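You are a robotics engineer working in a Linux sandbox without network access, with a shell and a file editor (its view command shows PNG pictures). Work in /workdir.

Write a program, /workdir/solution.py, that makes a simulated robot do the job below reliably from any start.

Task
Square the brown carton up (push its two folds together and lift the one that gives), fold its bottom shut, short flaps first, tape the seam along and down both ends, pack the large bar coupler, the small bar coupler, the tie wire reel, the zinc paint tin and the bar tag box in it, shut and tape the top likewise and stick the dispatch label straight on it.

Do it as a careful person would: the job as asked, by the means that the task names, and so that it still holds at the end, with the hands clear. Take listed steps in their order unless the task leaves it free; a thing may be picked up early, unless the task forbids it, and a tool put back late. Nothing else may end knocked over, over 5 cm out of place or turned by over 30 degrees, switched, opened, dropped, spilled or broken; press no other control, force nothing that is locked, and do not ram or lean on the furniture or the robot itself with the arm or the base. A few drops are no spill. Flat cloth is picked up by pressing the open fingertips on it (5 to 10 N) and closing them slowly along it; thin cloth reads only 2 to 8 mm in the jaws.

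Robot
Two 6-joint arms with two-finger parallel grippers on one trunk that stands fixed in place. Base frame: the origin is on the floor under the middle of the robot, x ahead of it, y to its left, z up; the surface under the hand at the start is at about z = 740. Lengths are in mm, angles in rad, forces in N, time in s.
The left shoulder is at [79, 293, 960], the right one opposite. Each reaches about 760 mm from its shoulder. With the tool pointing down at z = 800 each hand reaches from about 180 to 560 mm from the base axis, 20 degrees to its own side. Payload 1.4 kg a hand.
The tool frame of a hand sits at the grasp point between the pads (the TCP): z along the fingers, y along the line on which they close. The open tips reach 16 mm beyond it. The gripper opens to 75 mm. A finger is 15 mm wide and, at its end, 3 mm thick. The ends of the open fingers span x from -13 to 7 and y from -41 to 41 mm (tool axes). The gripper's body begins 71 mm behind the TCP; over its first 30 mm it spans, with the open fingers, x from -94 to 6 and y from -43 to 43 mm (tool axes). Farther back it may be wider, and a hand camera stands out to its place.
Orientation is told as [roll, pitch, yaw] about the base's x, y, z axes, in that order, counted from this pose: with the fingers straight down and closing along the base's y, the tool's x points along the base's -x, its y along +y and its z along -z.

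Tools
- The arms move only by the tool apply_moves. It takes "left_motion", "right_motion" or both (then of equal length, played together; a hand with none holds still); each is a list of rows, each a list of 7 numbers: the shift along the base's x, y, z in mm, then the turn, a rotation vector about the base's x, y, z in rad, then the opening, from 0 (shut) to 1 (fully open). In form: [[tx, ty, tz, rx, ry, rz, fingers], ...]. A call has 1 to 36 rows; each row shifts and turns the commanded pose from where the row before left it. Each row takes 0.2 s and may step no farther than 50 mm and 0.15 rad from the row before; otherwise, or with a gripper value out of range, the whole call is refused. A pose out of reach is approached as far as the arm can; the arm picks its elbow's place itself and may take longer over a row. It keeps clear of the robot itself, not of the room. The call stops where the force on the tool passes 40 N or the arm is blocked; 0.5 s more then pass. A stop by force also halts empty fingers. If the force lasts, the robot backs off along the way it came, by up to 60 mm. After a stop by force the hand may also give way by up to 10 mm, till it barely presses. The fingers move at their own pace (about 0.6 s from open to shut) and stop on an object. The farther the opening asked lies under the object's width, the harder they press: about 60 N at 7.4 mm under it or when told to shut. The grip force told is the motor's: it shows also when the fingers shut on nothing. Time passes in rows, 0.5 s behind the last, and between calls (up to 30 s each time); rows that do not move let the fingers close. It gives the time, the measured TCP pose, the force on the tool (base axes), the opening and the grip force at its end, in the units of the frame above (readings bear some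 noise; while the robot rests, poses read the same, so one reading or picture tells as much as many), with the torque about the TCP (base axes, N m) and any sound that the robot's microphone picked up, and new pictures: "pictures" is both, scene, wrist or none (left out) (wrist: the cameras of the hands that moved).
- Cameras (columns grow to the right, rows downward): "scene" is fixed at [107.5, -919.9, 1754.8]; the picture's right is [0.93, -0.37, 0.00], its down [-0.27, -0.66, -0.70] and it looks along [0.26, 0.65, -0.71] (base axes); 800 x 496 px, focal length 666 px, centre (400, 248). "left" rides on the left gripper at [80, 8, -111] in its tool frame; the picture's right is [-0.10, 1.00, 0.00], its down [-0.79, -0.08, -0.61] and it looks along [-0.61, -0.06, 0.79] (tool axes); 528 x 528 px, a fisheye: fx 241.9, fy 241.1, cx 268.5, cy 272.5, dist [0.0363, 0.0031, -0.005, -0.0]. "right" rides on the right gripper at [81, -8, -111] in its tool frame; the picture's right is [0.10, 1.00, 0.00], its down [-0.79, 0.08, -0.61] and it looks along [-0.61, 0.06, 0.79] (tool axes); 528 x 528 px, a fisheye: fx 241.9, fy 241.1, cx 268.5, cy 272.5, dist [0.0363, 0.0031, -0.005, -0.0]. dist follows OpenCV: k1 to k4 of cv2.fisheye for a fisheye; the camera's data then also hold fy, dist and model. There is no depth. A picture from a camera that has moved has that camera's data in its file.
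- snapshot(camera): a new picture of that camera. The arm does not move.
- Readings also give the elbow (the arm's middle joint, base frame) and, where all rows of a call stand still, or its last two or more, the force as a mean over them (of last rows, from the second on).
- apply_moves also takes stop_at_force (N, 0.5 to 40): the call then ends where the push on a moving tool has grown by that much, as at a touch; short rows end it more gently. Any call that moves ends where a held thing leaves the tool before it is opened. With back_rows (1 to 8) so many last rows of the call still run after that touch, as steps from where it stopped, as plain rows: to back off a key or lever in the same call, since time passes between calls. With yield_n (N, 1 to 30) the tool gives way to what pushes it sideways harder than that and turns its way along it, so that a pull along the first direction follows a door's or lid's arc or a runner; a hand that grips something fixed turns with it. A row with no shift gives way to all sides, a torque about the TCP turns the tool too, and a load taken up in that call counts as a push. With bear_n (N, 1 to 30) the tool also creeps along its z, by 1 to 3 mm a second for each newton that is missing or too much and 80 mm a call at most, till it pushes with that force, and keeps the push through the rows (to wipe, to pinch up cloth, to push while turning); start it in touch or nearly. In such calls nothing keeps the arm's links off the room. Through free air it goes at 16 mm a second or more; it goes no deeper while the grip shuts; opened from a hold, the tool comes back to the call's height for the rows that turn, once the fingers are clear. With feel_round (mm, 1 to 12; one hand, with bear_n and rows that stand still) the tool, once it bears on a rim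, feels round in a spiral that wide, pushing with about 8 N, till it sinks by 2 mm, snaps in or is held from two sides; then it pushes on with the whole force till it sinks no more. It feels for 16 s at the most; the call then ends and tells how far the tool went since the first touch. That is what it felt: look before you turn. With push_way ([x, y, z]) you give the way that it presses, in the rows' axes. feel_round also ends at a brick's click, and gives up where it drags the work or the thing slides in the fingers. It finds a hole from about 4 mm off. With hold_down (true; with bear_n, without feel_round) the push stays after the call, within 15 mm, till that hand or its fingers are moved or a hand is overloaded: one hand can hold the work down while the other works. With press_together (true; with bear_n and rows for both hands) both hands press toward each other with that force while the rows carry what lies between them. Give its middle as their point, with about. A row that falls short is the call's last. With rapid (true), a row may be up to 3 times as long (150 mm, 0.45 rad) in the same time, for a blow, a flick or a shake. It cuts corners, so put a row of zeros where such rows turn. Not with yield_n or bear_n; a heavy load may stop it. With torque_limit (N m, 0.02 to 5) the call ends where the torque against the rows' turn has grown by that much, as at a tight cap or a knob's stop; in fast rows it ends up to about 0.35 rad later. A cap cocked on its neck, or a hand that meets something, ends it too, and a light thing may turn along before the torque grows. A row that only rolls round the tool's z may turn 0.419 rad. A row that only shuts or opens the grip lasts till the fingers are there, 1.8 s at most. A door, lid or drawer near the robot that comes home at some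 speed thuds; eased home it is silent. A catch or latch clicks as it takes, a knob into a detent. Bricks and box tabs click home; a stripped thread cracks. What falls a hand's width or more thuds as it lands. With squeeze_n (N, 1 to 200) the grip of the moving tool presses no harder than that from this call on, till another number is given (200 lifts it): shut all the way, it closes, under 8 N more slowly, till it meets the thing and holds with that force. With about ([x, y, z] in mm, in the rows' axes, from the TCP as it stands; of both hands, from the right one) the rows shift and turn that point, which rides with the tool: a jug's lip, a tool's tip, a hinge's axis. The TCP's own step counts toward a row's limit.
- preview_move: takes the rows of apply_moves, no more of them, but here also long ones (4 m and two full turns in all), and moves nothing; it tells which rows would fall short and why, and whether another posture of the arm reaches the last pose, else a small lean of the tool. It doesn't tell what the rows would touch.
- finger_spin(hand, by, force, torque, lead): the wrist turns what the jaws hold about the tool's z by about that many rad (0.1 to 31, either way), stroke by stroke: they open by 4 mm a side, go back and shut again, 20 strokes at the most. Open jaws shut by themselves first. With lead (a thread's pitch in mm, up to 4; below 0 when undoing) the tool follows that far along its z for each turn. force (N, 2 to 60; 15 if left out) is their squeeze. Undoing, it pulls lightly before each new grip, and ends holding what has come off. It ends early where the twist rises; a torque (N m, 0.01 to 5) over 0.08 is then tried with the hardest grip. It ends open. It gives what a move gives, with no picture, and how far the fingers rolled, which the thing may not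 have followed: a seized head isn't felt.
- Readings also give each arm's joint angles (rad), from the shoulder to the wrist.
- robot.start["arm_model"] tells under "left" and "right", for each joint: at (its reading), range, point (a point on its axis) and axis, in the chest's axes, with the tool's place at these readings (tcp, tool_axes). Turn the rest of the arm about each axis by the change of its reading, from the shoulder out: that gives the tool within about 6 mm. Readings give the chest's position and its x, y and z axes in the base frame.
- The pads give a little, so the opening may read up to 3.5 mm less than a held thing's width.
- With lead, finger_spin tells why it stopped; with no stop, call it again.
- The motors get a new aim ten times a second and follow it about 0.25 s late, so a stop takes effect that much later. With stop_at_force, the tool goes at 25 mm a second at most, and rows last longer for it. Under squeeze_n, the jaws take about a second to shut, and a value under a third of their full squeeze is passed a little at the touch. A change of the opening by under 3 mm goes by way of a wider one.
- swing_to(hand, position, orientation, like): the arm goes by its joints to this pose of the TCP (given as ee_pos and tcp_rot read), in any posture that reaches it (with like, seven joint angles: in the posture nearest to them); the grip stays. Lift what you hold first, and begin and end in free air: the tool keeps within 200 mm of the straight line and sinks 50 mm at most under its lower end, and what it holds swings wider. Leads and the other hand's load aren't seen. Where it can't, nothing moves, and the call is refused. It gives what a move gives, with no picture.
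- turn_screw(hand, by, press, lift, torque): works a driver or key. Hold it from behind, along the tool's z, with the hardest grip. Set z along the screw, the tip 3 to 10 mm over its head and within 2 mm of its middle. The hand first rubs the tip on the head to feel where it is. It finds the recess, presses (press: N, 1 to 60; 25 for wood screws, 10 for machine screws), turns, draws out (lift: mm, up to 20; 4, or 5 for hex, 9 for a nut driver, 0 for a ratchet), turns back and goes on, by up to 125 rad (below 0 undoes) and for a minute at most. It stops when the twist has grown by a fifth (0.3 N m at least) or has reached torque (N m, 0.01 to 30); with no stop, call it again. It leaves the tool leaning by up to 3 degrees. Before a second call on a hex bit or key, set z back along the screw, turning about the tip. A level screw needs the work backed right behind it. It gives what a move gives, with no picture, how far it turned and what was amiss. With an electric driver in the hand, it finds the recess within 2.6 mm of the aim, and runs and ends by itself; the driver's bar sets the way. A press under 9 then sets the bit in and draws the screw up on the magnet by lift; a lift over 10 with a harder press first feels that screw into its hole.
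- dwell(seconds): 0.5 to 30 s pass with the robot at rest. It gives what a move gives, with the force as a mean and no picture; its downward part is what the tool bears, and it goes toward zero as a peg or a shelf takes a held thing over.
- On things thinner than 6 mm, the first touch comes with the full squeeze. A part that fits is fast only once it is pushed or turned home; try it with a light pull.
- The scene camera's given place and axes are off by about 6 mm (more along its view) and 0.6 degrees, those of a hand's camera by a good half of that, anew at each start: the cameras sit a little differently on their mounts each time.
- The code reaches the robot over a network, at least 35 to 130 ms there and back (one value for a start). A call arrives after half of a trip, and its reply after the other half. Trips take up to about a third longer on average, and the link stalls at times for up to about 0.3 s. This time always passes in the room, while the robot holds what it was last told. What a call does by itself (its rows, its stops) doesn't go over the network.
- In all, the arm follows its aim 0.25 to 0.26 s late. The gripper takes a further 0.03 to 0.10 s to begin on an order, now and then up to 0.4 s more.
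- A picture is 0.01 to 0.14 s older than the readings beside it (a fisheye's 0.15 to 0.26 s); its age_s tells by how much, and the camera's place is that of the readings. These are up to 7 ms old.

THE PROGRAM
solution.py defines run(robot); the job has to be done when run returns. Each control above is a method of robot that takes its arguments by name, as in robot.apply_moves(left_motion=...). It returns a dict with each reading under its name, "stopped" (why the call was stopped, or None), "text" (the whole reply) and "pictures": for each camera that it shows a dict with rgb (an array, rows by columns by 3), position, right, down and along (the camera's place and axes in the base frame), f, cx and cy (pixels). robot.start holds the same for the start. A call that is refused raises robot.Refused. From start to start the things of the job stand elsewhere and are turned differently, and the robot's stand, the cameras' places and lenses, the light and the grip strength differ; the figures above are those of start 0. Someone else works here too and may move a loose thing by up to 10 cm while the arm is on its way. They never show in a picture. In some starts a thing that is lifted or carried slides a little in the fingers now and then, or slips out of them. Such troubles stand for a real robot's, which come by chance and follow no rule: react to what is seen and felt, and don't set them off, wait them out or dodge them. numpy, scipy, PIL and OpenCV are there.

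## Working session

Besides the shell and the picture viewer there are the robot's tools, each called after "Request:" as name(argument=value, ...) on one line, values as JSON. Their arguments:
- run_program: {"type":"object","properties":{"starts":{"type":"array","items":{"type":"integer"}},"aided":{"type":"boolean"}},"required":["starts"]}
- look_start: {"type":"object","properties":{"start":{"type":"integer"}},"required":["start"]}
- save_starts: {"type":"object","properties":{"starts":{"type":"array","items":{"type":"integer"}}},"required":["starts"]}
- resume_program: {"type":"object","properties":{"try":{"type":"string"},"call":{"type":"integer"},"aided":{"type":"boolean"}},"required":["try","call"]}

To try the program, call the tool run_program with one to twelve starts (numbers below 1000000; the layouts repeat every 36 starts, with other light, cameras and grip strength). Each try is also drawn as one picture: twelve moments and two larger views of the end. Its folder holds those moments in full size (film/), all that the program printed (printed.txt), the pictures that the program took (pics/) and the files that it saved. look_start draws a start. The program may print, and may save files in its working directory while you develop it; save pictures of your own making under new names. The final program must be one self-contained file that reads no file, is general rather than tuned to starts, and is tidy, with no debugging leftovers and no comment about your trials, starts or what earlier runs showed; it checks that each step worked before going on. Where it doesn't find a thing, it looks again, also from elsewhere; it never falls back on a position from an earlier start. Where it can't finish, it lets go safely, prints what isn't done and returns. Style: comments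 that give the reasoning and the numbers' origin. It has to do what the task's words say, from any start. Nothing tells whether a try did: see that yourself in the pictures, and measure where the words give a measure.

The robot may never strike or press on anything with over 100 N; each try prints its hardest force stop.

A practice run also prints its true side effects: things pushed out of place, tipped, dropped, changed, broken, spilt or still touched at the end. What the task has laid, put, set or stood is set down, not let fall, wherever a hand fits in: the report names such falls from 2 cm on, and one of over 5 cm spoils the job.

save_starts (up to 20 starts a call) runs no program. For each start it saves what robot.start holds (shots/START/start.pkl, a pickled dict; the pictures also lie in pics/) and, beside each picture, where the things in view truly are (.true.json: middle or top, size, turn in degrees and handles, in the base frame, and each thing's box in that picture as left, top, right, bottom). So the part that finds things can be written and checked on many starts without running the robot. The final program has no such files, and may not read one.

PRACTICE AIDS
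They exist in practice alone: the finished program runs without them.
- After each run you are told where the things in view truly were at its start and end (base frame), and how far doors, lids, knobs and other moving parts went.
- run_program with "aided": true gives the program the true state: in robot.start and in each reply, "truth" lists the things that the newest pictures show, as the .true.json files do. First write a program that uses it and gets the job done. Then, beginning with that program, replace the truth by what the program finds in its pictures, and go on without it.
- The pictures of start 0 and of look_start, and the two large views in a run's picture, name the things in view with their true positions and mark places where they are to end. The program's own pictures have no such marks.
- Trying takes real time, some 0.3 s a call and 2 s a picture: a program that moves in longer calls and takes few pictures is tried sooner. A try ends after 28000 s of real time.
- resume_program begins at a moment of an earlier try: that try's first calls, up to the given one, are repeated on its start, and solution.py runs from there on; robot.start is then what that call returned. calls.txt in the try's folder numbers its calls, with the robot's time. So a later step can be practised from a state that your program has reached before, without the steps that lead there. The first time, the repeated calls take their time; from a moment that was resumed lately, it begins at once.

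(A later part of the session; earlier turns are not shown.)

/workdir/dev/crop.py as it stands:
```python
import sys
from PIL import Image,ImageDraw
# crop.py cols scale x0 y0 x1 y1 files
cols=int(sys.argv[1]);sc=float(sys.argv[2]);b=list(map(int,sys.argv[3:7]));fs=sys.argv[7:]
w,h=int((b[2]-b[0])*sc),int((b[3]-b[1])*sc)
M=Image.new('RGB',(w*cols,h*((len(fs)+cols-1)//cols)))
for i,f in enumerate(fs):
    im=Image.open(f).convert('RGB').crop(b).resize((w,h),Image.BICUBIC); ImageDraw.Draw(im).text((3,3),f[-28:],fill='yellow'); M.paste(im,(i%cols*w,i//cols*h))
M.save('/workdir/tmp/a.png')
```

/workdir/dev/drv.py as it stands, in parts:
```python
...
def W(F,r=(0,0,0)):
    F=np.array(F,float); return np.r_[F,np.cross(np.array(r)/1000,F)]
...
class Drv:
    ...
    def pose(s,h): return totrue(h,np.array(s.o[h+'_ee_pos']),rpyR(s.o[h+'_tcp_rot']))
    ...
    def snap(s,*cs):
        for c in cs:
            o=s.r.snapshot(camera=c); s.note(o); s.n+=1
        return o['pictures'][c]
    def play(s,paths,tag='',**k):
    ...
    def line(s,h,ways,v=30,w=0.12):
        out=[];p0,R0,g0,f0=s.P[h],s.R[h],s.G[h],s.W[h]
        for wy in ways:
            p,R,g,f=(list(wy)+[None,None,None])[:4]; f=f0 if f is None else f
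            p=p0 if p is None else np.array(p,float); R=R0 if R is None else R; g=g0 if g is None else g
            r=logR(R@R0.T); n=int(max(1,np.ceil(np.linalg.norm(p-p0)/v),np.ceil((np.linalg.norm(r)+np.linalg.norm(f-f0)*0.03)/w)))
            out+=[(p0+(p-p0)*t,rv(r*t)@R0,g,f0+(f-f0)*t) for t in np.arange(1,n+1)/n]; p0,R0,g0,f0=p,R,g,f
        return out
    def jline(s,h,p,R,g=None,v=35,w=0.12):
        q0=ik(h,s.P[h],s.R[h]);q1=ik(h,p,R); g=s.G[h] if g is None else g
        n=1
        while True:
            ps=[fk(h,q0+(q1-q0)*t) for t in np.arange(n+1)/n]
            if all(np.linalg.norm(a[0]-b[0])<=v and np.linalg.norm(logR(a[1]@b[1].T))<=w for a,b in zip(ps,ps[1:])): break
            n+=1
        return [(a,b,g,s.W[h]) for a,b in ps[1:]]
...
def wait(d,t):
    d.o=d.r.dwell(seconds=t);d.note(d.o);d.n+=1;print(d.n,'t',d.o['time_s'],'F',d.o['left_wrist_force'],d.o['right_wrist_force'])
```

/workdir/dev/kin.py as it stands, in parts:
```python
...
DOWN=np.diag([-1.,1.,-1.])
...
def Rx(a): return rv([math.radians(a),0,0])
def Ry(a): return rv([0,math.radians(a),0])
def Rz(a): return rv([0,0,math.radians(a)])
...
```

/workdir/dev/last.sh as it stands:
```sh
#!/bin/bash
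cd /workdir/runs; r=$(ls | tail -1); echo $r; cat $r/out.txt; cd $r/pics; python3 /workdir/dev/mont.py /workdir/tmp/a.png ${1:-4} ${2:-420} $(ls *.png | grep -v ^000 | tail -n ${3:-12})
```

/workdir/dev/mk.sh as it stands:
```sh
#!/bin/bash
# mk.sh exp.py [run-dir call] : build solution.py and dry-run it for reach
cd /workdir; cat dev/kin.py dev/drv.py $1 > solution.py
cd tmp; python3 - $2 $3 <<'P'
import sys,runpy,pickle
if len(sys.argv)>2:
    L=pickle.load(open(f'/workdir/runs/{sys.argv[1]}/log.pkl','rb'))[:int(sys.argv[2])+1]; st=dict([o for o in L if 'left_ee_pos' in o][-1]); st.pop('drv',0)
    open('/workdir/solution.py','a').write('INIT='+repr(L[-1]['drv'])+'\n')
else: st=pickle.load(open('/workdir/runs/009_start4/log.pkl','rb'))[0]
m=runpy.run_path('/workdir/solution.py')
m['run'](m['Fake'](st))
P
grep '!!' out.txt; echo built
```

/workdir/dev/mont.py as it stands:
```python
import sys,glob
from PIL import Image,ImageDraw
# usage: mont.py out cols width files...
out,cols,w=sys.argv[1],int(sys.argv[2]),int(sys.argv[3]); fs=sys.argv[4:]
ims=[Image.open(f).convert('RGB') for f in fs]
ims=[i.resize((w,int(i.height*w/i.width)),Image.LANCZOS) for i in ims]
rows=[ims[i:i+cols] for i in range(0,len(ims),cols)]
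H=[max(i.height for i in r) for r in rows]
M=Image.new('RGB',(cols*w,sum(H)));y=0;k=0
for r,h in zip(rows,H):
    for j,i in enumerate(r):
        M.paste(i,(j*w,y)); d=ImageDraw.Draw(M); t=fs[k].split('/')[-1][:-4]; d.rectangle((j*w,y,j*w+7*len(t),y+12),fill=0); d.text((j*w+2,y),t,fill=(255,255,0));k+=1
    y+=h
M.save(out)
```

```bash
cd /workdir/runs/004_start4/pics && python3 /workdir/dev/crop.py 3 1.6 90 20 450 300 012_right.png 015_right.png 017_right.png 019_right.png 022_right.png 024_right.png 027_right.png ../../003_start4/pics/004_right.png ../../003_start4/pics/005_right.png
```

```text
(no output)
```

View /workdir/tmp/a.png

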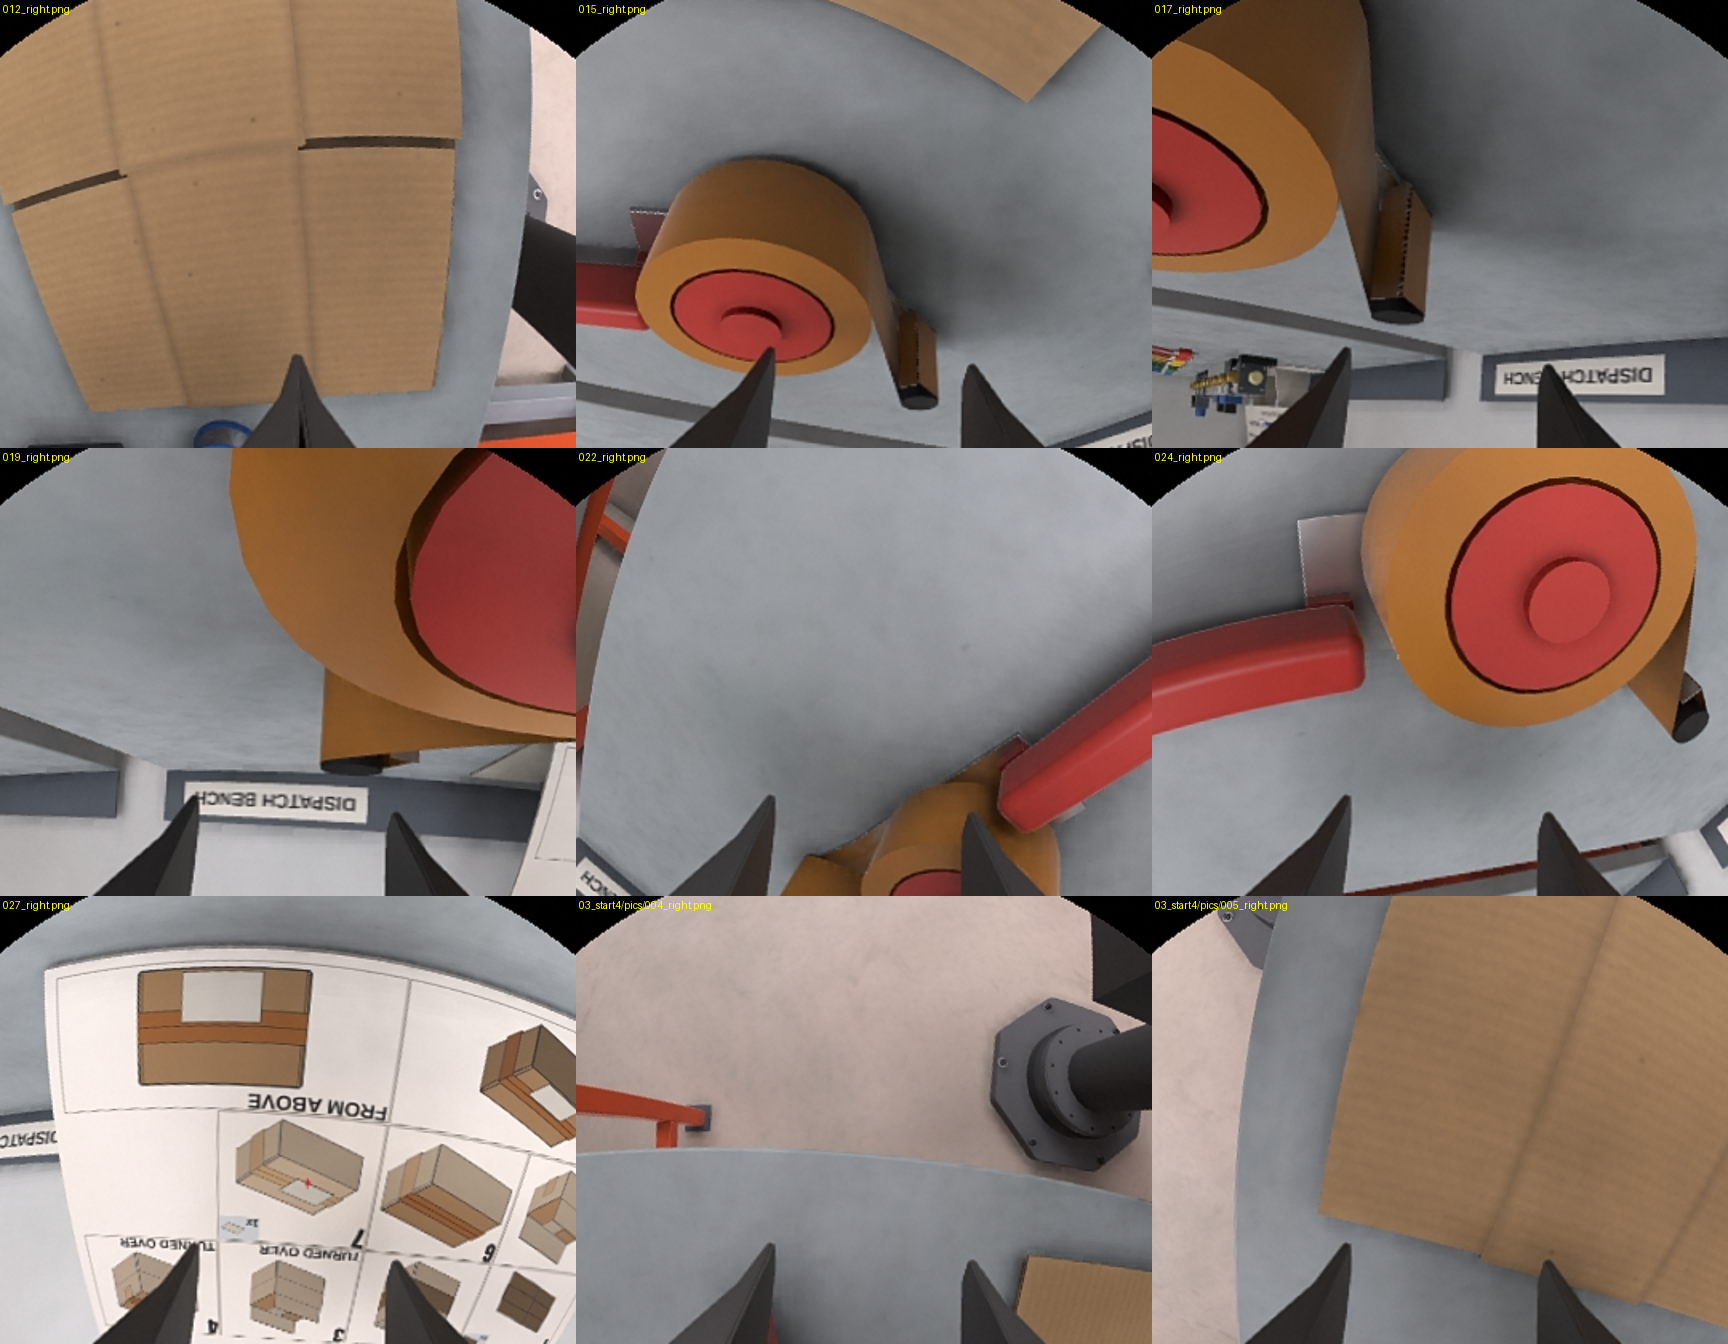

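```bash
cd /workdir && cat > dev/p7.py <<'E'
N=Ry(-90)@DOWN
ROL=np.array([185,34,-7.]); COM=np.array([62,-15,0.])
def gp(c,psi,F=(0,0,0)):
    R=Rx(psi-90)@N
    return (np.array(c,float)-R@ROL,R,0,W([0,0,4.2],R@COM)+W(F,R@ROL))
def rol(d):
    p,R=d.pose('right'); print('     roller',p+R@ROL,'T',d.o['right_ft_torque'])
def tr(d):
    d.snap('scene','left'); print('     ',[t for t in d.log[-2]['truth'] if 'tape' in t['name'] or t['name']=='brown carton'])
def exp(d):
    d.play({'right':d.line('right',[gp([440,-380,830],70),gp([440,-390,800],50)]),'left':d.jline('left',np.array([420,60,880.]),Rz(-80)@Ry(-30)@DOWN)});rol(d);tr(d)
    d.play({'right':d.line('right',[gp([440,-390,768],50),gp([440,-390,766],50,(0,0,-5))],v=8)});rol(d);wait(d,1);tr(d)
    for y in(-370,-340,-300,-260):
        d.play({'right':d.line('right',[gp([440,y,766],50,(0,0,-5))],v=8)});rol(d)
    tr(d)
    for ps in(70,90,100,110,120,130):
        d.play({'right':d.line('right',[gp([440,-260,766],p,(0,0,-5)) for p in np.linspace(ps-10,ps,3)],v=15)});rol(d)
        if ps>=110: tr(d)
    d.play({'right':d.line('right',[gp([440,-240,830],130)],v=8)});rol(d);tr(d)
E
bash dev/mk.sh dev/p7.py 018_start4 16
```

```text
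builtTraceback (most recent call last):
  File "<stdin>", line 7, in <module>
  File "/workdir/solution.py", line 166, in run
    try: exp(d)
         ~~~^^^
  File "/workdir/solution.py", line 185, in exp
    d.play({'right':d.line('right',[gp([440,-380,830],70),gp([440,-390,800],50)]),'left':d.jline('left',np.array([420,60,880.]),Rz(-80)@Ry(-30)@DOWN)});rol(d);tr(d)
                                                                                                                                                               ~~^^^
  File "/workdir/solution.py", line 183, in tr
    d.snap('scene','left'); print('     ',[t for t in d.log[-2]['truth'] if 'tape' in t['name'] or t['name']=='brown carton'])
                                                      ~~~~~~~~~^^^^^^^^^
KeyError: 'truth'
```

Request:
resume_program(try="018_start4", call=16, aided=true)

```text
start 4: the program ran to its end; ended at 51 s after 28 calls; force stops 0; side effects: wk gun is still touched; picture: runs/019_start4/film.png
truly, at the start (base frame, mm): brown carton middle [460.0, -145.0, 742.0], turned -90.0 degrees; large bar coupler middle [297.0, 89.0, 756.0], turned -177.0 degrees; brown carton inside top [415.0, -145.0, 828.0], turned -90.0 degrees; small bar coupler middle [340.0, 220.0, 753.0], turned -120.0 degrees; tie wire reel middle [488.0, 22.0, 755.0], turned 95.0 degrees; zinc paint tin middle [362.0, 138.0, 760.0], turned 86.0 degrees; bar tag box middle [444.0, 137.0, 755.0], turned 88.0 degrees; dispatch label middle [605.0, 70.0, 815.0], turned -90.0 degrees; brown carton left bottom flap middle [370.0, -110.0, 749.0], turned to 0.0 degrees (shut 90.0, open 0.0); brown carton front bottom flap middle [366.0, -145.0, 742.0], turned to 0.0 degrees (shut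 90.0, open 0.0); brown carton left wall middle [460.0, -110.0, 749.0], turned to 2.0 degrees (shut 90.0, open 0.0); label feeder middle [631.0, 70.0, 777.0], turned -90.0 degrees; brown carton back bottom flap middle [366.0, -315.0, 752.0], turned to 0.0 degrees (shut 90.0, open 0.0); brown carton left top flap middle [550.0, -110.0, 749.0], turned to 0.0 degrees (shut 90.0, open 0.0); brown carton back wall middle [460.0, -315.0, 752.0], turned to 178.0 degrees (shut 90.0, open 0.0); brown carton front top flap middle [554.0, -145.0, 742.0], turned to 0.0 degrees (shut 90.0, open 0.0)
truly, at the end (base frame, mm): brown carton middle [460.0, -145.0, 742.0], turned -90.0 degrees; large bar coupler middle [297.0, 89.0, 756.0], turned -177.0 degrees; brown carton inside top [415.0, -145.0, 828.0], turned -90.0 degrees; small bar coupler middle [340.0, 220.0, 753.0], turned -120.0 degrees; tie wire reel middle [488.0, 22.0, 755.0], turned 95.0 degrees; zinc paint tin middle [362.0, 138.0, 760.0], turned 86.0 degrees; bar tag box middle [444.0, 137.0, 755.0], turned 88.0 degrees; dispatch label middle [605.0, 70.0, 815.0], turned -90.0 degrees; red tape gun middle [450.0, -374.0, 939.0], turned 87.0 degrees; brown carton left wall middle [460.0, -110.0, 749.0], turned to 2.0 degrees (shut 90.0, open 0.0); brown carton left bottom flap middle [370.0, -110.0, 749.0], turned to 0.0 degrees (shut 90.0, open 0.0); brown carton back wall middle [460.0, -315.0, 752.0], turned to 178.0 degrees (shut 90.0, open 0.0); label feeder middle [631.0, 70.0, 777.0], turned -90.0 degrees; brown carton front bottom flap middle [366.0, -145.0, 742.0], turned to 0.0 degrees (shut 90.0, open 0.0); brown carton left top flap middle [550.0, -110.0, 749.0], turned to 0.0 degrees (shut 90.0, open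 0.0); brown carton back bottom flap middle [366.0, -315.0, 752.0], turned to 0.0 degrees (shut 90.0, open 0.0)
truly, parts that move: brown carton left bottom flap turns from 90 (shut) to 0 (open) degrees: 0 at the start, 0 to 0 on the way, 0 at the end; brown carton front bottom flap turns from 90 (shut) to 0 (open) degrees: 0 at the start, 0 to 0 on the way, 0 at the end; brown carton left wall turns from 90 (shut) to 0 (open) degrees: 2 at the start, 2 to 2 on the way, 2 at the end; brown carton back bottom flap turns from 90 (shut) to 0 (open) degrees: 0 at the start, 0 to 0 on the way, 0 at the end; brown carton left top flap turns from 90 (shut) to 0 (open) degrees: 0 at the start, 0 to 0 on the way, 0 at the end; brown carton back wall turns from 90 (shut) to 0 (open) degrees: 178 at the start, 178 to 178 on the way, 178 at the end; brown carton front top flap turns from 90 (shut) to 0 (open) degrees: 0 at the start, 0 to 0 on the way, -0 at the end; brown carton back top flap turns from 90 (shut) to 0 (open) degrees: 0 at the start, 0 to 0 on the way, 0 at the end
```

```bash
cd /workdir && bash dev/last.sh 4 420 16
```

```text
019_start4
17 t27.9  r [ 450.1 -296.2  966.9] err [3.1 1.  3.3] [ 0.4 -0.6  0.6] F [0.1, -1.2, -1.9] gap 21.9 54.9
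17 t27.9  l [419.6  60.2 881.1] err [-0.4  0.2  1.1] [-0.6 -0.   0.2] F [-0.7, 0.9, -0.4] gap 75.0 0.1
     roller [ 445.8 -388.1  802.7] T [0.22, 0.05, 0.04]
      [{'name': 'brown carton', 'centre': [460.0, -145.0, 742.0], 'size': [240.0, 101.0, 4.0], 'yaw': -90.0, 'tilt': 0, 'foot_top_z': [740.0, 744.0]}, {'name': 'red tape gun', 'centre': [438.0, -336.0, 946.0], 'size': [307.0, 125.0, 58.0], 'yaw': -94.0, 'tilt': 88, 'foot_top_z': [787.0, 1106.0], 'handles': [[442.0, -263.0, 1008.0]]}]
!! margin  right -0.14597336031888064 [ 0.1  0.3  2.9 -1.6  1.7 -0.7]
   ** None {'right hand out of reach, approached as far as the arm can': 'row 3 (row 3: joint 4 at its end (1 is at the shoulder); short by 9.0 mm and 0.0 rad)'}
20 t29.3  r [ 448.9 -295.8  951.2] err [ 1.9  1.4 21.6] [ 0.3 -0.2  0.4] F [-0.6, 0.2, -3.0] gap 21.9 55.2
     roller [ 443.1 -387.8  787.1] T [0.22, -0.03, -0.01]
21 t 30.9 F [-0.2, -0.1, 0.5] [-0.3, -0.5, -3.3]
      [{'name': 'brown carton', 'centre': [460.0, -145.0, 742.0], 'size': [240.0, 101.0, 4.0], 'yaw': -90.0, 'tilt': 0, 'foot_top_z': [740.0, 744.0]}, {'name': 'red tape gun', 'centre': [436.0, -336.0, 931.0], 'size': [307.0, 125.0, 58.0], 'yaw': -95.0, 'tilt': 88, 'foot_top_z': [772.0, 1090.0], 'handles': [[441.0, -263.0, 992.0]]}]
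!! margin  right -0.047735865683874446 [ 0.2  0.3  2.9 -1.6  1.8 -0.7]
   ** None {'right hand out of reach, approached as far as the arm can': 'row 2 (row 2: joint 4 at its end (1 is at the shoulder); short by 11.0 mm and 0.0 rad)'}
24 t32.2  r [ 448.1 -291.2  945.3] err [  1.1 -14.1  15.7] [0.4 0.5 0.1] F [0.6, -0.7, -3.5] gap 21.9 55.0
     roller [ 440.  -383.   781.2] T [0.23, 0.01, 0.03]
!! margin  right -0.029943581336801195 [ 0.4  0.3  2.8 -1.6  1.9 -0.7]
   ** None {'right hand out of reach, approached as far as the arm can': 'row 3 (row 3: joint 4 at its end (1 is at the shoulder); short by 9.0 mm and 0.0 rad)'}
25 t33.4  r [ 446.9 -278.   942.5] err [ -0.1 -30.8  12.9] [0.4 0.9 0.1] F [-0.9, -1.2, -3.5] gap 21.9 55.1
     roller [ 437.4 -369.8  778.5] T [0.23, -0.07, 0.04]
   ** None {'right hand out of reach, approached as far as the arm can': 'row 4 (row 4: joint 4 at its end (1 is at the shoulder); short by 9.0 mm and 0.017 rad)'}
26 t34.9  r [ 446.9 -255.4  940.8] err [ -0.1 -48.3  11.2] [ 0.4  0.8 -0.1] F [-0.7, 0.2, -4.4] gap 21.9 54.8
     roller [ 437.5 -347.2  776.7] T [0.28, -0.06, 0.0]
27 t37.9  r [ 449.5 -168.3  941.1] err [ 2.5 -1.2 11.6] [ 0.3 -1.2 -0.1] F [0.1, -0.1, -3.0] gap 21.9 55.2
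     roller [ 445.8 -260.4  777. ] T [0.2, -0.04, 0.01]
      [{'name': 'brown carton', 'centre': [460.0, -145.0, 742.0], 'size': [240.0, 101.0, 4.0], 'yaw': -90.0, 'tilt': 0, 'foot_top_z': [740.0, 744.0]}, {'name': 'red tape gun', 'centre': [437.0, -209.0, 922.0], 'size': [307.0, 125.0, 58.0], 'yaw': -94.0, 'tilt': 89, 'foot_top_z': [763.0, 1080.0], 'handles': [[441.0, -136.0, 983.0]]}]
30 t40.2  r [ 445.  -230.6  949.8] err [-2.  -2.  -1.7] [-1.7  1.  -2.3] F [1.3, 0.3, -5.7] gap 21.9 55.4
     roller [ 433.5 -267.2  765.5] T [0.18, -0.09, 0.0]
31 t42.2  r [ 445.6 -295.6  947.7] err [-1.4 -1.6 -3.3] [-1.9  2.7 -3.9] F [-0.5, 0.3, -3.8] gap 21.9 55.3
     roller [ 432.  -267.1  762.1] T [0.08, -0.05, -0.01]
32 t43.9  r [ 443.4 -327.   940. ] err [-3.6 -1.3 -2.3] [-1.7  3.2 -4.6] F [-0.1, 0.2, -4.3] gap 21.9 55.1
     roller [ 431.7 -265.9  762.3] T [0.04, -0.08, -0.03]
33 t45.5  r [ 443.7 -355.3  927.2] err [-3.3 -0.1 -1. ] [-1.8  3.7 -5.4] F [-1.4, 0.0, -3.7] gap 21.9 54.9
     roller [ 434.9 -264.5  762.5] T [-0.06, -0.07, 0.03]
      [{'name': 'brown carton', 'centre': [460.0, -145.0, 742.0], 'size': [240.0, 101.0, 4.0], 'yaw': -90.0, 'tilt': 0, 'foot_top_z': [740.0, 744.0]}, {'name': 'red tape gun', 'centre': [427.0, -358.0, 885.0], 'size': [307.0, 125.0, 58.0], 'yaw': 105.0, 'tilt': 83, 'foot_top_z': [717.0, 1052.0], 'handles': [[437.0, -373.0, 978.0]]}]
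!! margin  right -0.12724112460146508 [-0.4  0.5  2.8 -1.7  1.1  0.5]
36 t47.4  r [ 445.  -381.5  912.5] err [-2.   0.5  3.3] [-2.4  4.6 -6.1] F [-0.7, 0.6, -3.9] gap 21.9 55.1
     roller [ 439.  -264.9  764.9] T [-0.08, -0.08, 0.0]
      [{'name': 'brown carton', 'centre': [460.0, -145.0, 742.0], 'size': [240.0, 101.0, 4.0], 'yaw': -90.0, 'tilt': 0, 'foot_top_z': [740.0, 744.0]}, {'name': 'red tape gun', 'centre': [429.0, -376.0, 870.0], 'size': [307.0, 125.0, 58.0], 'yaw': 99.0, 'tilt': 82, 'foot_top_z': [703.0, 1037.0], 'handles': [[438.0, -406.0, 960.0]]}]
!! margin  right -0.24848414623870907 [-0.5  0.6  2.7 -1.8  1.   0.7]
   ** None {'right hand out of reach, approached as far as the arm can': 'row 2 (row 2: joint 4 at its end (1 is at the shoulder); short by 11.0 mm and 0.035 rad)'}
39 t48.7  r [ 445.  -381.4  912.6] err [-2.  23.6 26.8] [-12.4   5.1  -5.6] F [-0.6, -0.9, -3.2] gap 21.9 55.3
     roller [ 439.1 -264.8  765. ] T [-0.06, -0.05, 0.04]
      [{'name': 'brown carton', 'centre': [460.0, -145.0, 742.0], 'size': [240.0, 101.0, 4.0], 'yaw': -90.0, 'tilt': 0, 'foot_top_z': [740.0, 744.0]}, {'name': 'red tape gun', 'centre': [429.0, -376.0, 870.0], 'size': [307.0, 125.0, 58.0], 'yaw': 99.0, 'tilt': 82, 'foot_top_z': [703.0, 1037.0], 'handles': [[438.0, -406.0, 960.0]]}]
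42 t50.6  r [ 458.5 -386.8  981.5] err [11.5 -1.9 31.7] [-1.1 -5.5 -1.4] F [0.3, 0.0, -5.3] gap 21.9 54.8
     roller [ 466.7 -244.1  859.1] T [-0.15, -0.06, 0.01]
      [{'name': 'brown carton', 'centre': [460.0, -145.0, 742.0], 'size': [240.0, 101.0, 4.0], 'yaw': -90.0, 'tilt': 0, 'foot_top_z': [740.0, 744.0]}, {'name': 'red tape gun', 'centre': [450.0, -374.0, 939.0], 'size': [307.0, 125.0, 58.0], 'yaw': 87.0, 'tilt': 93, 'foot_top_z': [779.0, 1098.0], 'handles': [[446.0, -421.0, 1021.0]]}]
```

View /workdir/tmp/a.png

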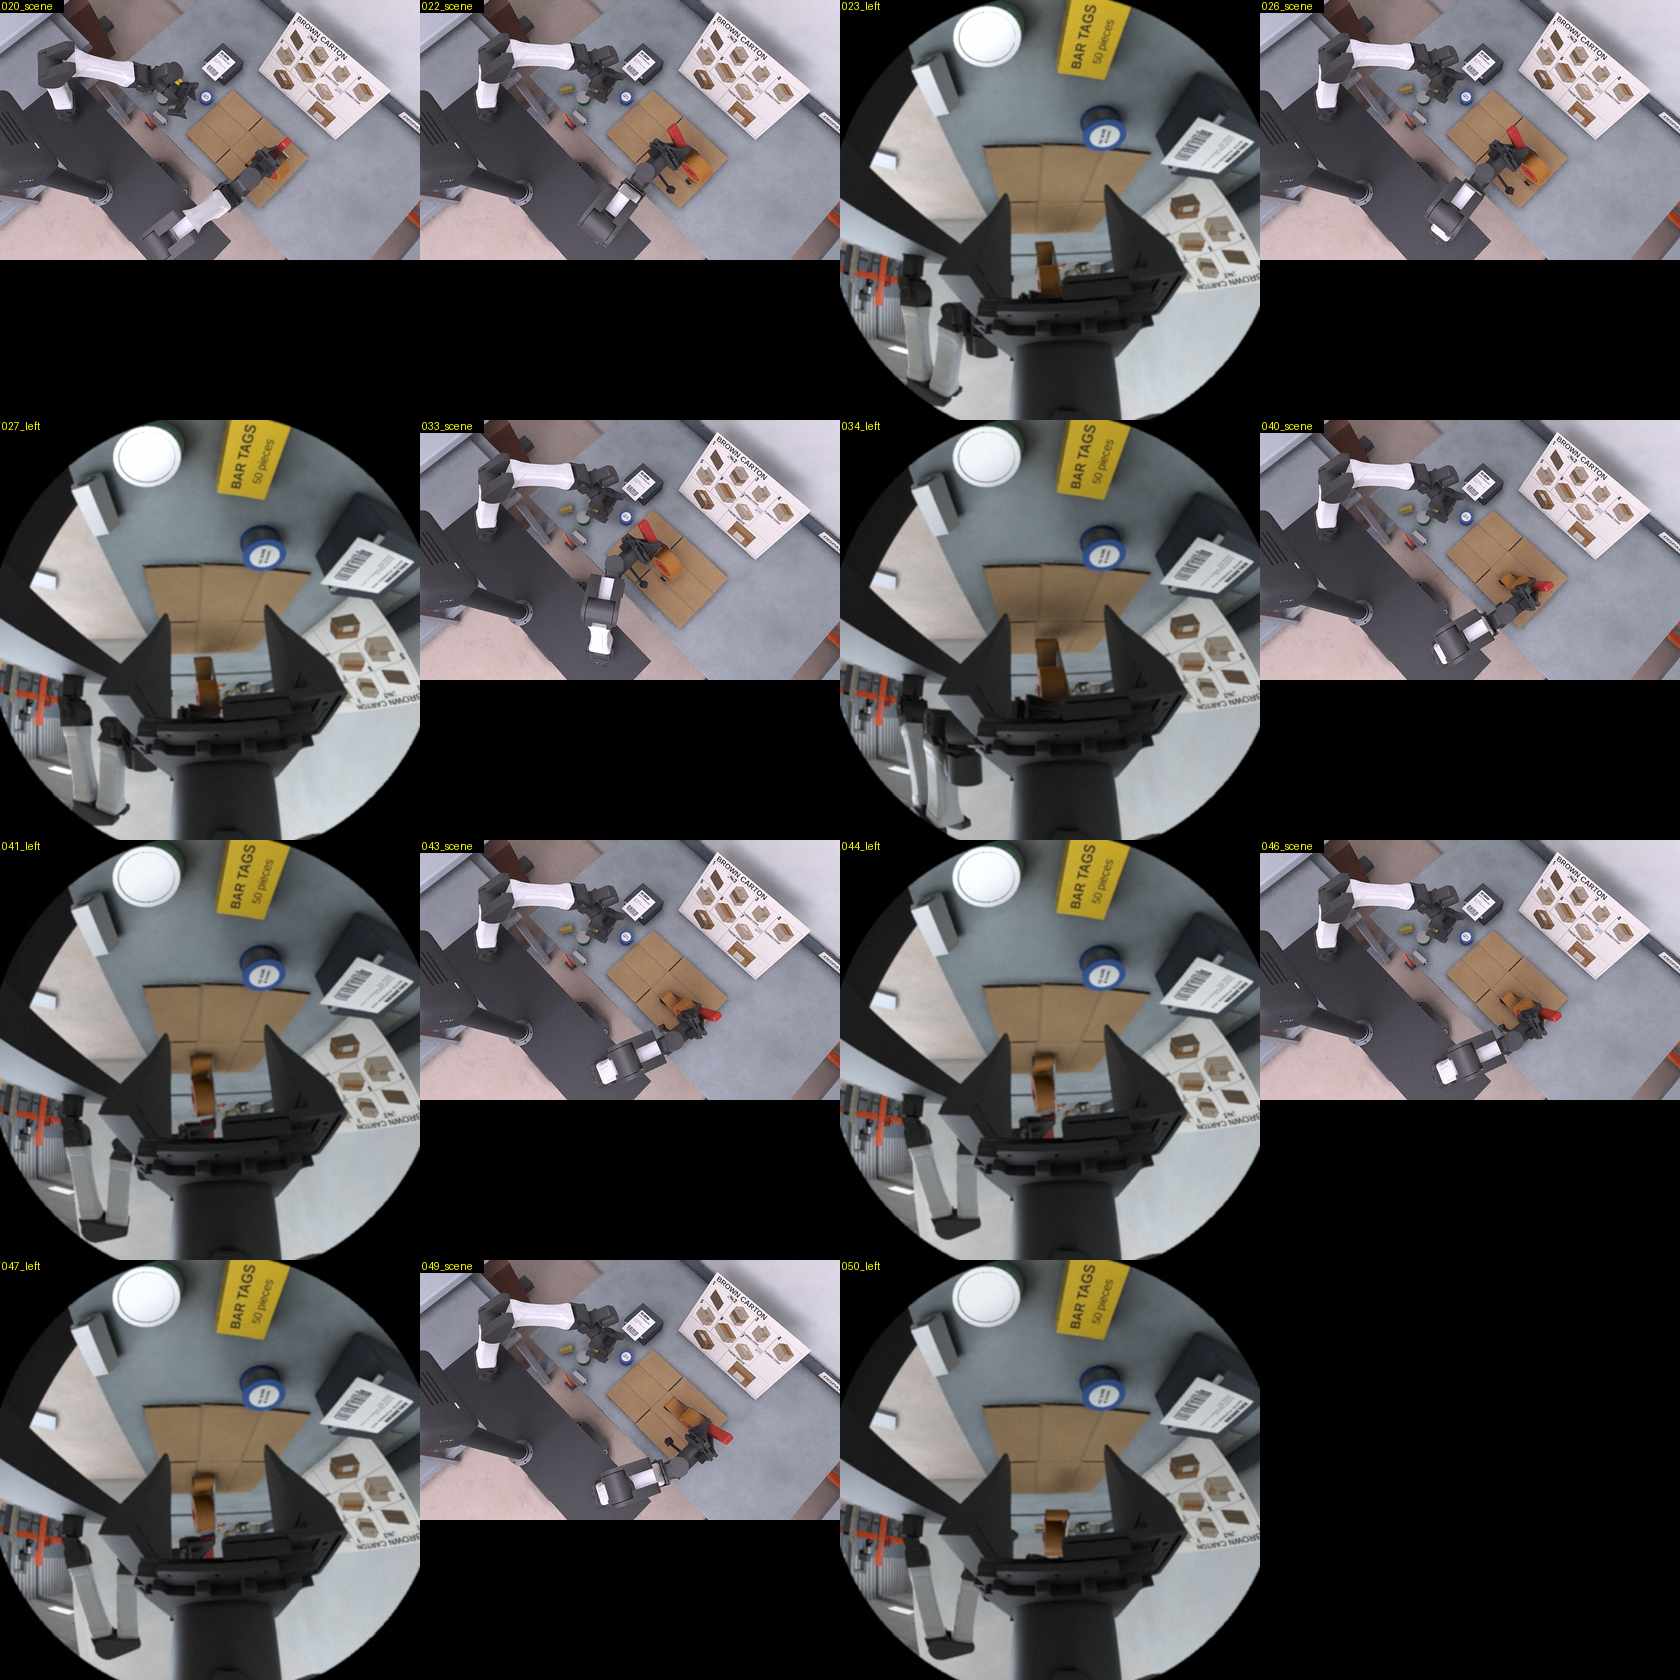

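```bash
cd /workdir && cat > dev/p7.py <<'E'
N=Ry(-90)@DOWN
ROL=np.array([185,34,-7.]); COM=np.array([62,-15,0.])
def gp(c,psi,F=(0,0,0)):
    R=Rx(psi-90)@N
    return (np.array(c,float)-R@ROL,R,0,W([0,0,4.0],R@COM)+W(F,R@ROL))
def rol(d):
    p,R=d.pose('right'); print('     roller',p+R@ROL,'T',d.o['right_ft_torque'])
def tr(d,*c):
    d.snap('scene'); print('     ',[(t['name'],t['centre'],t['yaw'],t['tilt']) for t in d.log[-1].get('truth',[]) if 'tape' in t['name'] or t['name']=='brown carton'])
def exp(d):
    X=535;F=(0,0,-6)
    d.play({'right':d.line('right',[gp([X,-380,830],70),gp([X,-400,800],50)]),'left':d.jline('left',np.array([420,60,880.]),Rz(-80)@Ry(-30)@DOWN)});rol(d)
    d.play({'right':d.line('right',[gp([X,-400,766],50),gp([X,-400,762],50,F)],v=8)});rol(d);wait(d,1);tr(d)
    for y in(-380,-340,-300,-260):
        d.play({'right':d.line('right',[gp([X,y,762],50,F)],v=8)});rol(d)
    tr(d)
    for ps in(70,90,100,110,120,130):
        d.play({'right':d.line('right',[gp([X,-260,762],p,F) for p in np.linspace(ps-10,ps,3)],v=15)});rol(d)
        if ps>=120: tr(d)
    d.play({'right':d.line('right',[gp([X,-260,762],130),gp([X,-240,830],130)],v=8)});rol(d);tr(d)
    d.play({'right':d.line('right',[gp([X,-140,850],90)],v=15)});rol(d);tr(d)
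E
bash dev/mk.sh dev/p7.py 018_start4 16
```

```text
!! margin  right -0.04647932330237481 [-0.3  0.4  2.4 -1.3  1.2  0.7]
built
```

Request:
resume_program(try="018_start4", call=16, aided=true)

```text
start 4: the program ran to its end; ended at 55 s after 21 calls; force stops 0; side effects: wk gun is still touched; picture: runs/020_start4/film.png
truly, at the start (base frame, mm): brown carton middle [460.0, -145.0, 742.0], turned -90.0 degrees; large bar coupler middle [297.0, 89.0, 756.0], turned -177.0 degrees; brown carton inside top [415.0, -145.0, 828.0], turned -90.0 degrees; small bar coupler middle [340.0, 220.0, 753.0], turned -120.0 degrees; tie wire reel middle [488.0, 22.0, 755.0], turned 95.0 degrees; zinc paint tin middle [362.0, 138.0, 760.0], turned 86.0 degrees; bar tag box middle [444.0, 137.0, 755.0], turned 88.0 degrees; dispatch label middle [605.0, 70.0, 815.0], turned -90.0 degrees; brown carton left bottom flap middle [370.0, -110.0, 749.0], turned to 0.0 degrees (shut 90.0, open 0.0); brown carton front bottom flap middle [366.0, -145.0, 742.0], turned to 0.0 degrees (shut 90.0, open 0.0); brown carton left wall middle [460.0, -110.0, 749.0], turned to 2.0 degrees (shut 90.0, open 0.0); label feeder middle [631.0, 70.0, 777.0], turned -90.0 degrees; brown carton back bottom flap middle [366.0, -315.0, 752.0], turned to 0.0 degrees (shut 90.0, open 0.0); brown carton left top flap middle [550.0, -110.0, 749.0], turned to 0.0 degrees (shut 90.0, open 0.0); brown carton back wall middle [460.0, -315.0, 752.0], turned to 178.0 degrees (shut 90.0, open 0.0); brown carton front top flap middle [554.0, -145.0, 742.0], turned to 0.0 degrees (shut 90.0, open 0.0)
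truly, at the end (base frame, mm): brown carton middle [460.0, -145.0, 742.0], turned -90.0 degrees; large bar coupler middle [297.0, 89.0, 756.0], turned -177.0 degrees; brown carton inside top [415.0, -145.0, 829.0], turned -90.0 degrees; small bar coupler middle [340.0, 220.0, 753.0], turned -120.0 degrees; tie wire reel middle [488.0, 22.0, 755.0], turned 95.0 degrees; zinc paint tin middle [362.0, 138.0, 760.0], turned 86.0 degrees; bar tag box middle [444.0, 137.0, 755.0], turned 88.0 degrees; dispatch label middle [605.0, 70.0, 815.0], turned -90.0 degrees; red tape gun middle [542.0, -191.0, 1002.0], turned -54.0 degrees; brown carton left wall middle [460.0, -110.0, 749.0], turned to 2.0 degrees (shut 90.0, open 0.0); brown carton left bottom flap middle [370.0, -110.0, 749.0], turned to 0.0 degrees (shut 90.0, open 0.0); label feeder middle [631.0, 70.0, 777.0], turned -90.0 degrees; brown carton front bottom flap middle [366.0, -145.0, 742.0], turned to -0.0 degrees (shut 90.0, open 0.0); brown carton left top flap middle [550.0, -110.0, 749.0], turned to 0.0 degrees (shut 90.0, open 0.0); brown carton front top flap middle [554.0, -145.0, 742.0], turned to 0.0 degrees (shut 90.0, open 0.0); brown carton back top flap middle [554.0, -315.0, 751.0], turned to 0.4 degrees (shut 90.0, open 0.0)
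truly, parts that move: brown carton left bottom flap turns from 90 (shut) to 0 (open) degrees: 0 at the start, 0 to 0 on the way, 0 at the end; brown carton front bottom flap turns from 90 (shut) to 0 (open) degrees: 0 at the start, 0 to 0 on the way, -0 at the end; brown carton left wall turns from 90 (shut) to 0 (open) degrees: 2 at the start, 2 to 2 on the way, 2 at the end; brown carton back bottom flap turns from 90 (shut) to 0 (open) degrees: 0 at the start, 0 to 0 on the way, 0 at the end; brown carton left top flap turns from 90 (shut) to 0 (open) degrees: 0 at the start, 0 to 0 on the way, 0 at the end; brown carton back wall turns from 90 (shut) to 0 (open) degrees: 178 at the start, 178 to 178 on the way, 178 at the end; brown carton front top flap turns from 90 (shut) to 0 (open) degrees: 0 at the start, 0 to 0 on the way, 0 at the end; brown carton back top flap turns from 90 (shut) to 0 (open) degrees: 0 at the start, 0 to 0.4 on the way, 0.4 at the end
```

```bash
cd /workdir && bash dev/last.sh 4 420 16; python3 dev/crop.py 3 1.6 340 140 620 400 runs/020*/pics/0[1-9]*scene.png
```

```text
020_start4
17 t28.0  r [ 543.6 -307.5  965.1] err [ 1.6 -0.4  1.5] [0.5 0.1 0.2] F [1.3, -0.7, -4.1] gap 21.9 54.9
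17 t28.0  l [419.2  59.9 881.3] err [-0.8 -0.1  1.3] [-0.6 -0.1  0.2] F [-0.3, 0.7, -0.2] gap 75.0 0.1
     roller [ 536.6 -399.1  800.8] T [0.22, -0.03, -0.02]
18 t30.1  r [ 543.  -306.2  920.6] err [ 1.   0.9 -5. ] [ 0.9  1.  -0. ] F [1.1, -1.1, 0.5] gap 21.9 55.0
     roller [ 533.2 -396.6  755.8] T [-0.29, -0.02, 0.04]
19 t 31.7 F [0.1, -0.2, -0.3] [0.8, -0.2, 1.7]
      [('brown carton', [460.0, -145.0, 746.0], -90.0, 2), ('red tape gun', [530.0, -346.0, 903.0], -96.0, 87)]
21 t33.1  r [ 541.4 -292.2  920.9] err [-0.6 -5.  -4.6] [ 0.9  0.8 -0.6] F [1.1, -0.8, 0.5] gap 21.9 54.9
     roller [ 531.  -382.5  756.1] T [-0.28, -0.04, 0.02]
22 t34.7  r [ 541.1 -251.5  920.8] err [-0.9 -4.3 -4.8] [ 0.2  0.8 -0.4] F [0.7, -1.1, 2.0] gap 21.9 55.1
     roller [ 531.2 -343.8  757. ] T [-0.37, -0.04, 0.01]
23 t36.3  r [ 540.7 -210.5  921.7] err [-1.3 -3.4 -3.9] [ 0.   0.5 -0.4] F [-0.4, -1.3, 0.9] gap 21.9 55.6
     roller [ 531.7 -303.2  758.1] T [-0.4, 0.04, -0.02]
24 t38.0  r [ 540.1 -169.7  922.8] err [-1.9 -2.6 -2.8] [-0.2  0.6 -0.4] F [-0.4, -0.8, 1.2] gap 21.9 54.5
     roller [ 530.7 -263.   759.6] T [-0.34, 0.01, 0.04]
      [('brown carton', [460.0, -145.0, 742.0], -90.0, 0), ('red tape gun', [527.0, -211.0, 906.0], -96.0, 87)]
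26 t40.1  r [ 541.1 -230.3  944.8] err [-0.9 -1.6 -2.7] [-0.6  0.2 -0.7] F [-1.0, -0.1, 0.7] gap 21.9 55.1
     roller [ 533.1 -263.6  759.7] T [-0.06, -0.03, -0.01]
27 t42.1  r [ 542.5 -296.3  944.9] err [ 0.5 -2.3 -2.1] [-0.8  0.4 -0.7] F [0.9, 1.3, 0.1] gap 21.9 55.0
     roller [ 534.5 -264.8  759.5] T [0.23, -0.16, -0.04]
28 t43.8  r [ 540.8 -327.8  936.5] err [-1.2 -2.2 -1.8] [-0.9  0.3 -0.6] F [0.2, 0.6, 0.4] gap 21.9 54.8
     roller [ 533.6 -264.8  759.2] T [0.37, -0.13, -0.08]
29 t45.4  r [ 541.  -357.9  923.2] err [-1.  -2.7 -1. ] [-1.   0.2 -0.6] F [-0.4, 0.5, -0.5] gap 21.9 54.6
     roller [ 534.3 -265.5  759.4] T [0.35, -0.28, -0.13]
30 t47.0  r [ 540.  -384.4  905.3] err [-2.  -2.5  0.1] [-1.  -0.1 -0.5] F [-1.7, -0.7, 2.1] gap 21.9 54.9
     roller [ 534.5 -264.9  759.9] T [0.43, 0.07, 0.06]
      [('brown carton', [460.0, -145.0, 742.0], -90.0, 0), ('red tape gun', [528.0, -381.0, 864.0], 95.0, 87)]
32 t48.8  r [ 540.3 -408.4  883.3] err [-1.7 -3.5  1.5] [-1.1 -0.5 -0.7] F [-1.1, -0.1, 4.0] gap 21.9 55.2
     roller [ 536.1 -265.8  760.5] T [0.7, 0.02, 0.1]
      [('brown carton', [460.0, -145.0, 742.0], -90.0, 0), ('red tape gun', [528.0, -397.0, 844.0], 93.0, 88)]
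!! margin  right -0.04647932330237481 [-0.3  0.4  2.4 -1.3  1.2  0.7]
   ** None {'right hand out of reach, approached as far as the arm can': 'row 2 (row 2: joint 4 at its end (1 is at the shoulder); short by 9.0 mm and 0.035 rad)'}
34 t50.0  r [ 541.4 -408.2  884.3] err [ -0.6 -23.3 -65.5] [-0.7 -0.5 -0.5] F [-1.0, -0.8, -2.5] gap 21.9 55.7
     roller [ 536.9 -264.6  762.7] T [0.07, -0.08, -0.04]
      [('brown carton', [460.0, -145.0, 742.0], -90.0, 0), ('red tape gun', [529.0, -397.0, 843.0], 94.0, 87)]
36 t54.6  r [ 551.7 -171.5 1048.7] err [ 9.7  2.5 13.7] [-1.  -1.8  3. ] F [0.6, 0.6, -5.6] gap 21.9 55.1
     roller [ 548.6 -141.   863. ] T [0.12, -0.01, -0.01]
      [('brown carton', [460.0, -145.0, 742.0], -90.0, 0), ('red tape gun', [542.0, -191.0, 1002.0], -54.0, 91)]
```

View /workdir/tmp/a.png

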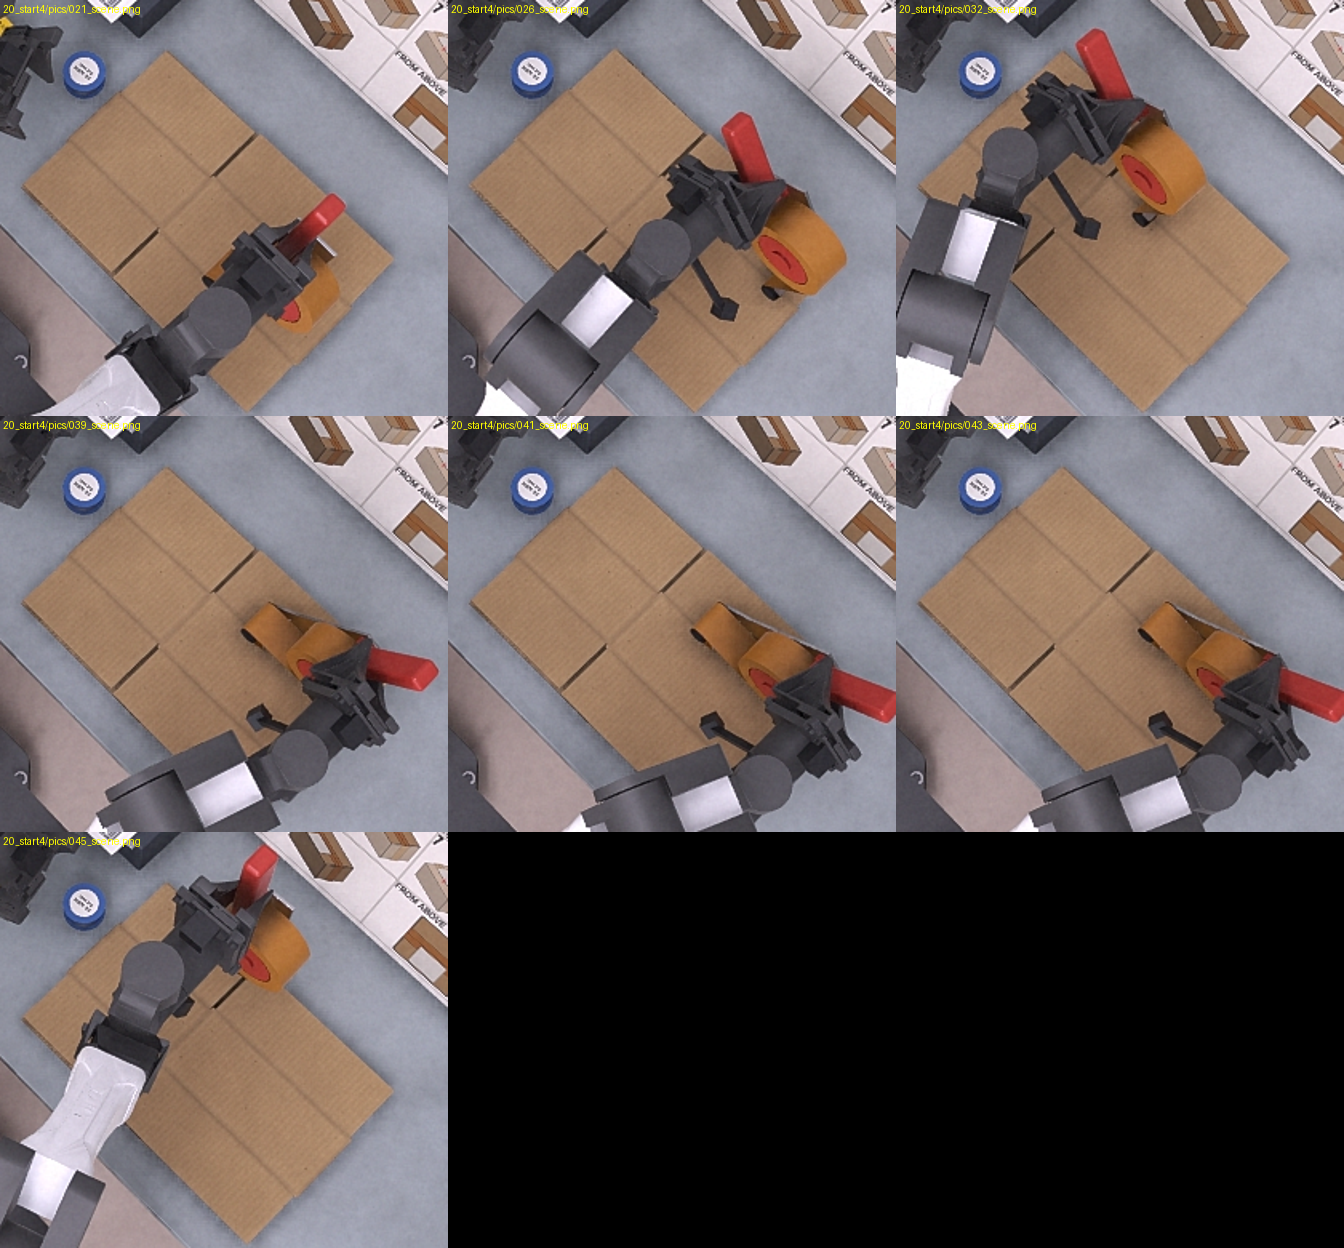

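```bash
cd /workdir && cat > dev/p7.py <<'E'
N=Ry(-90)@DOWN
ROL=np.array([185,34,-7.]); COM=np.array([62,-15,0.])
def gp(c,psi,F=(0,0,0),yaw=0):
    R=Rz(yaw)@Rx(psi-90)@N
    return (np.array(c,float)-R@ROL,R,0,W([0,0,4.0],R@COM)+W(F,R@ROL))
def rol(d):
    p,R=d.pose('right'); print('     roller',p+R@ROL,'T',d.o['right_ft_torque'])
def tr(d,*c):
    d.snap('scene'); print('     ',[(t['name'],t['centre'],t['yaw'],t['tilt']) for t in d.log[-1].get('truth',[]) if 'tape' in t['name'] or t['name']=='brown carton'])
def exp(d):
    X=545
    d.play({'right':d.line('right',[gp([X,-380,830],70)]),'left':d.jline('left',np.array([400,160,900.]),Rz(-60)@Ry(-30)@DOWN)});rol(d)
    for ps,f in((85,6),(85,16),(55,14)):
        F=(0,0,-f)
        d.play({'right':d.line('right',[gp([X,-330,790],ps)],v=20)+[gp([X,-330,z],ps) for z in(780,772,766,762)]+[gp([X,-330,760],ps,np.array(F)*t) for t in(.25,.5,.75,1,1,1,1,1)]});rol(d)
        d.play({'right':d.line('right',[gp([X,-240,760],ps,F)],v=6)});rol(d)
        d.play({'right':d.line('right',[gp([X,-240,760],ps),gp([X,-180,800],ps)],v=10)});rol(d);tr(d)
    d.play({'right':d.line('right',[gp([540,-150,830],70,yaw=40),gp([520,-110,800],70,yaw=78)],v=20)});rol(d)
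    F=(0,0,-8)
    d.play({'right':d.line('right',[gp([520,-110,762],70,yaw=78),gp([520,-110,760],70,F,yaw=78)],v=8)});rol(d)
    d.play({'right':d.line('right',[gp([410,-100,760],70,F,yaw=78)],v=6)});rol(d);tr(d)
    d.play({'right':d.line('right',[gp([410,-100,760],70,yaw=78),gp([410,-100,800],70,yaw=78),gp([460,-220,830],70,yaw=50)],v=10)});rol(d);tr(d)
E
bash dev/mk.sh dev/p7.py 018_start4 16
```

```text
built
```

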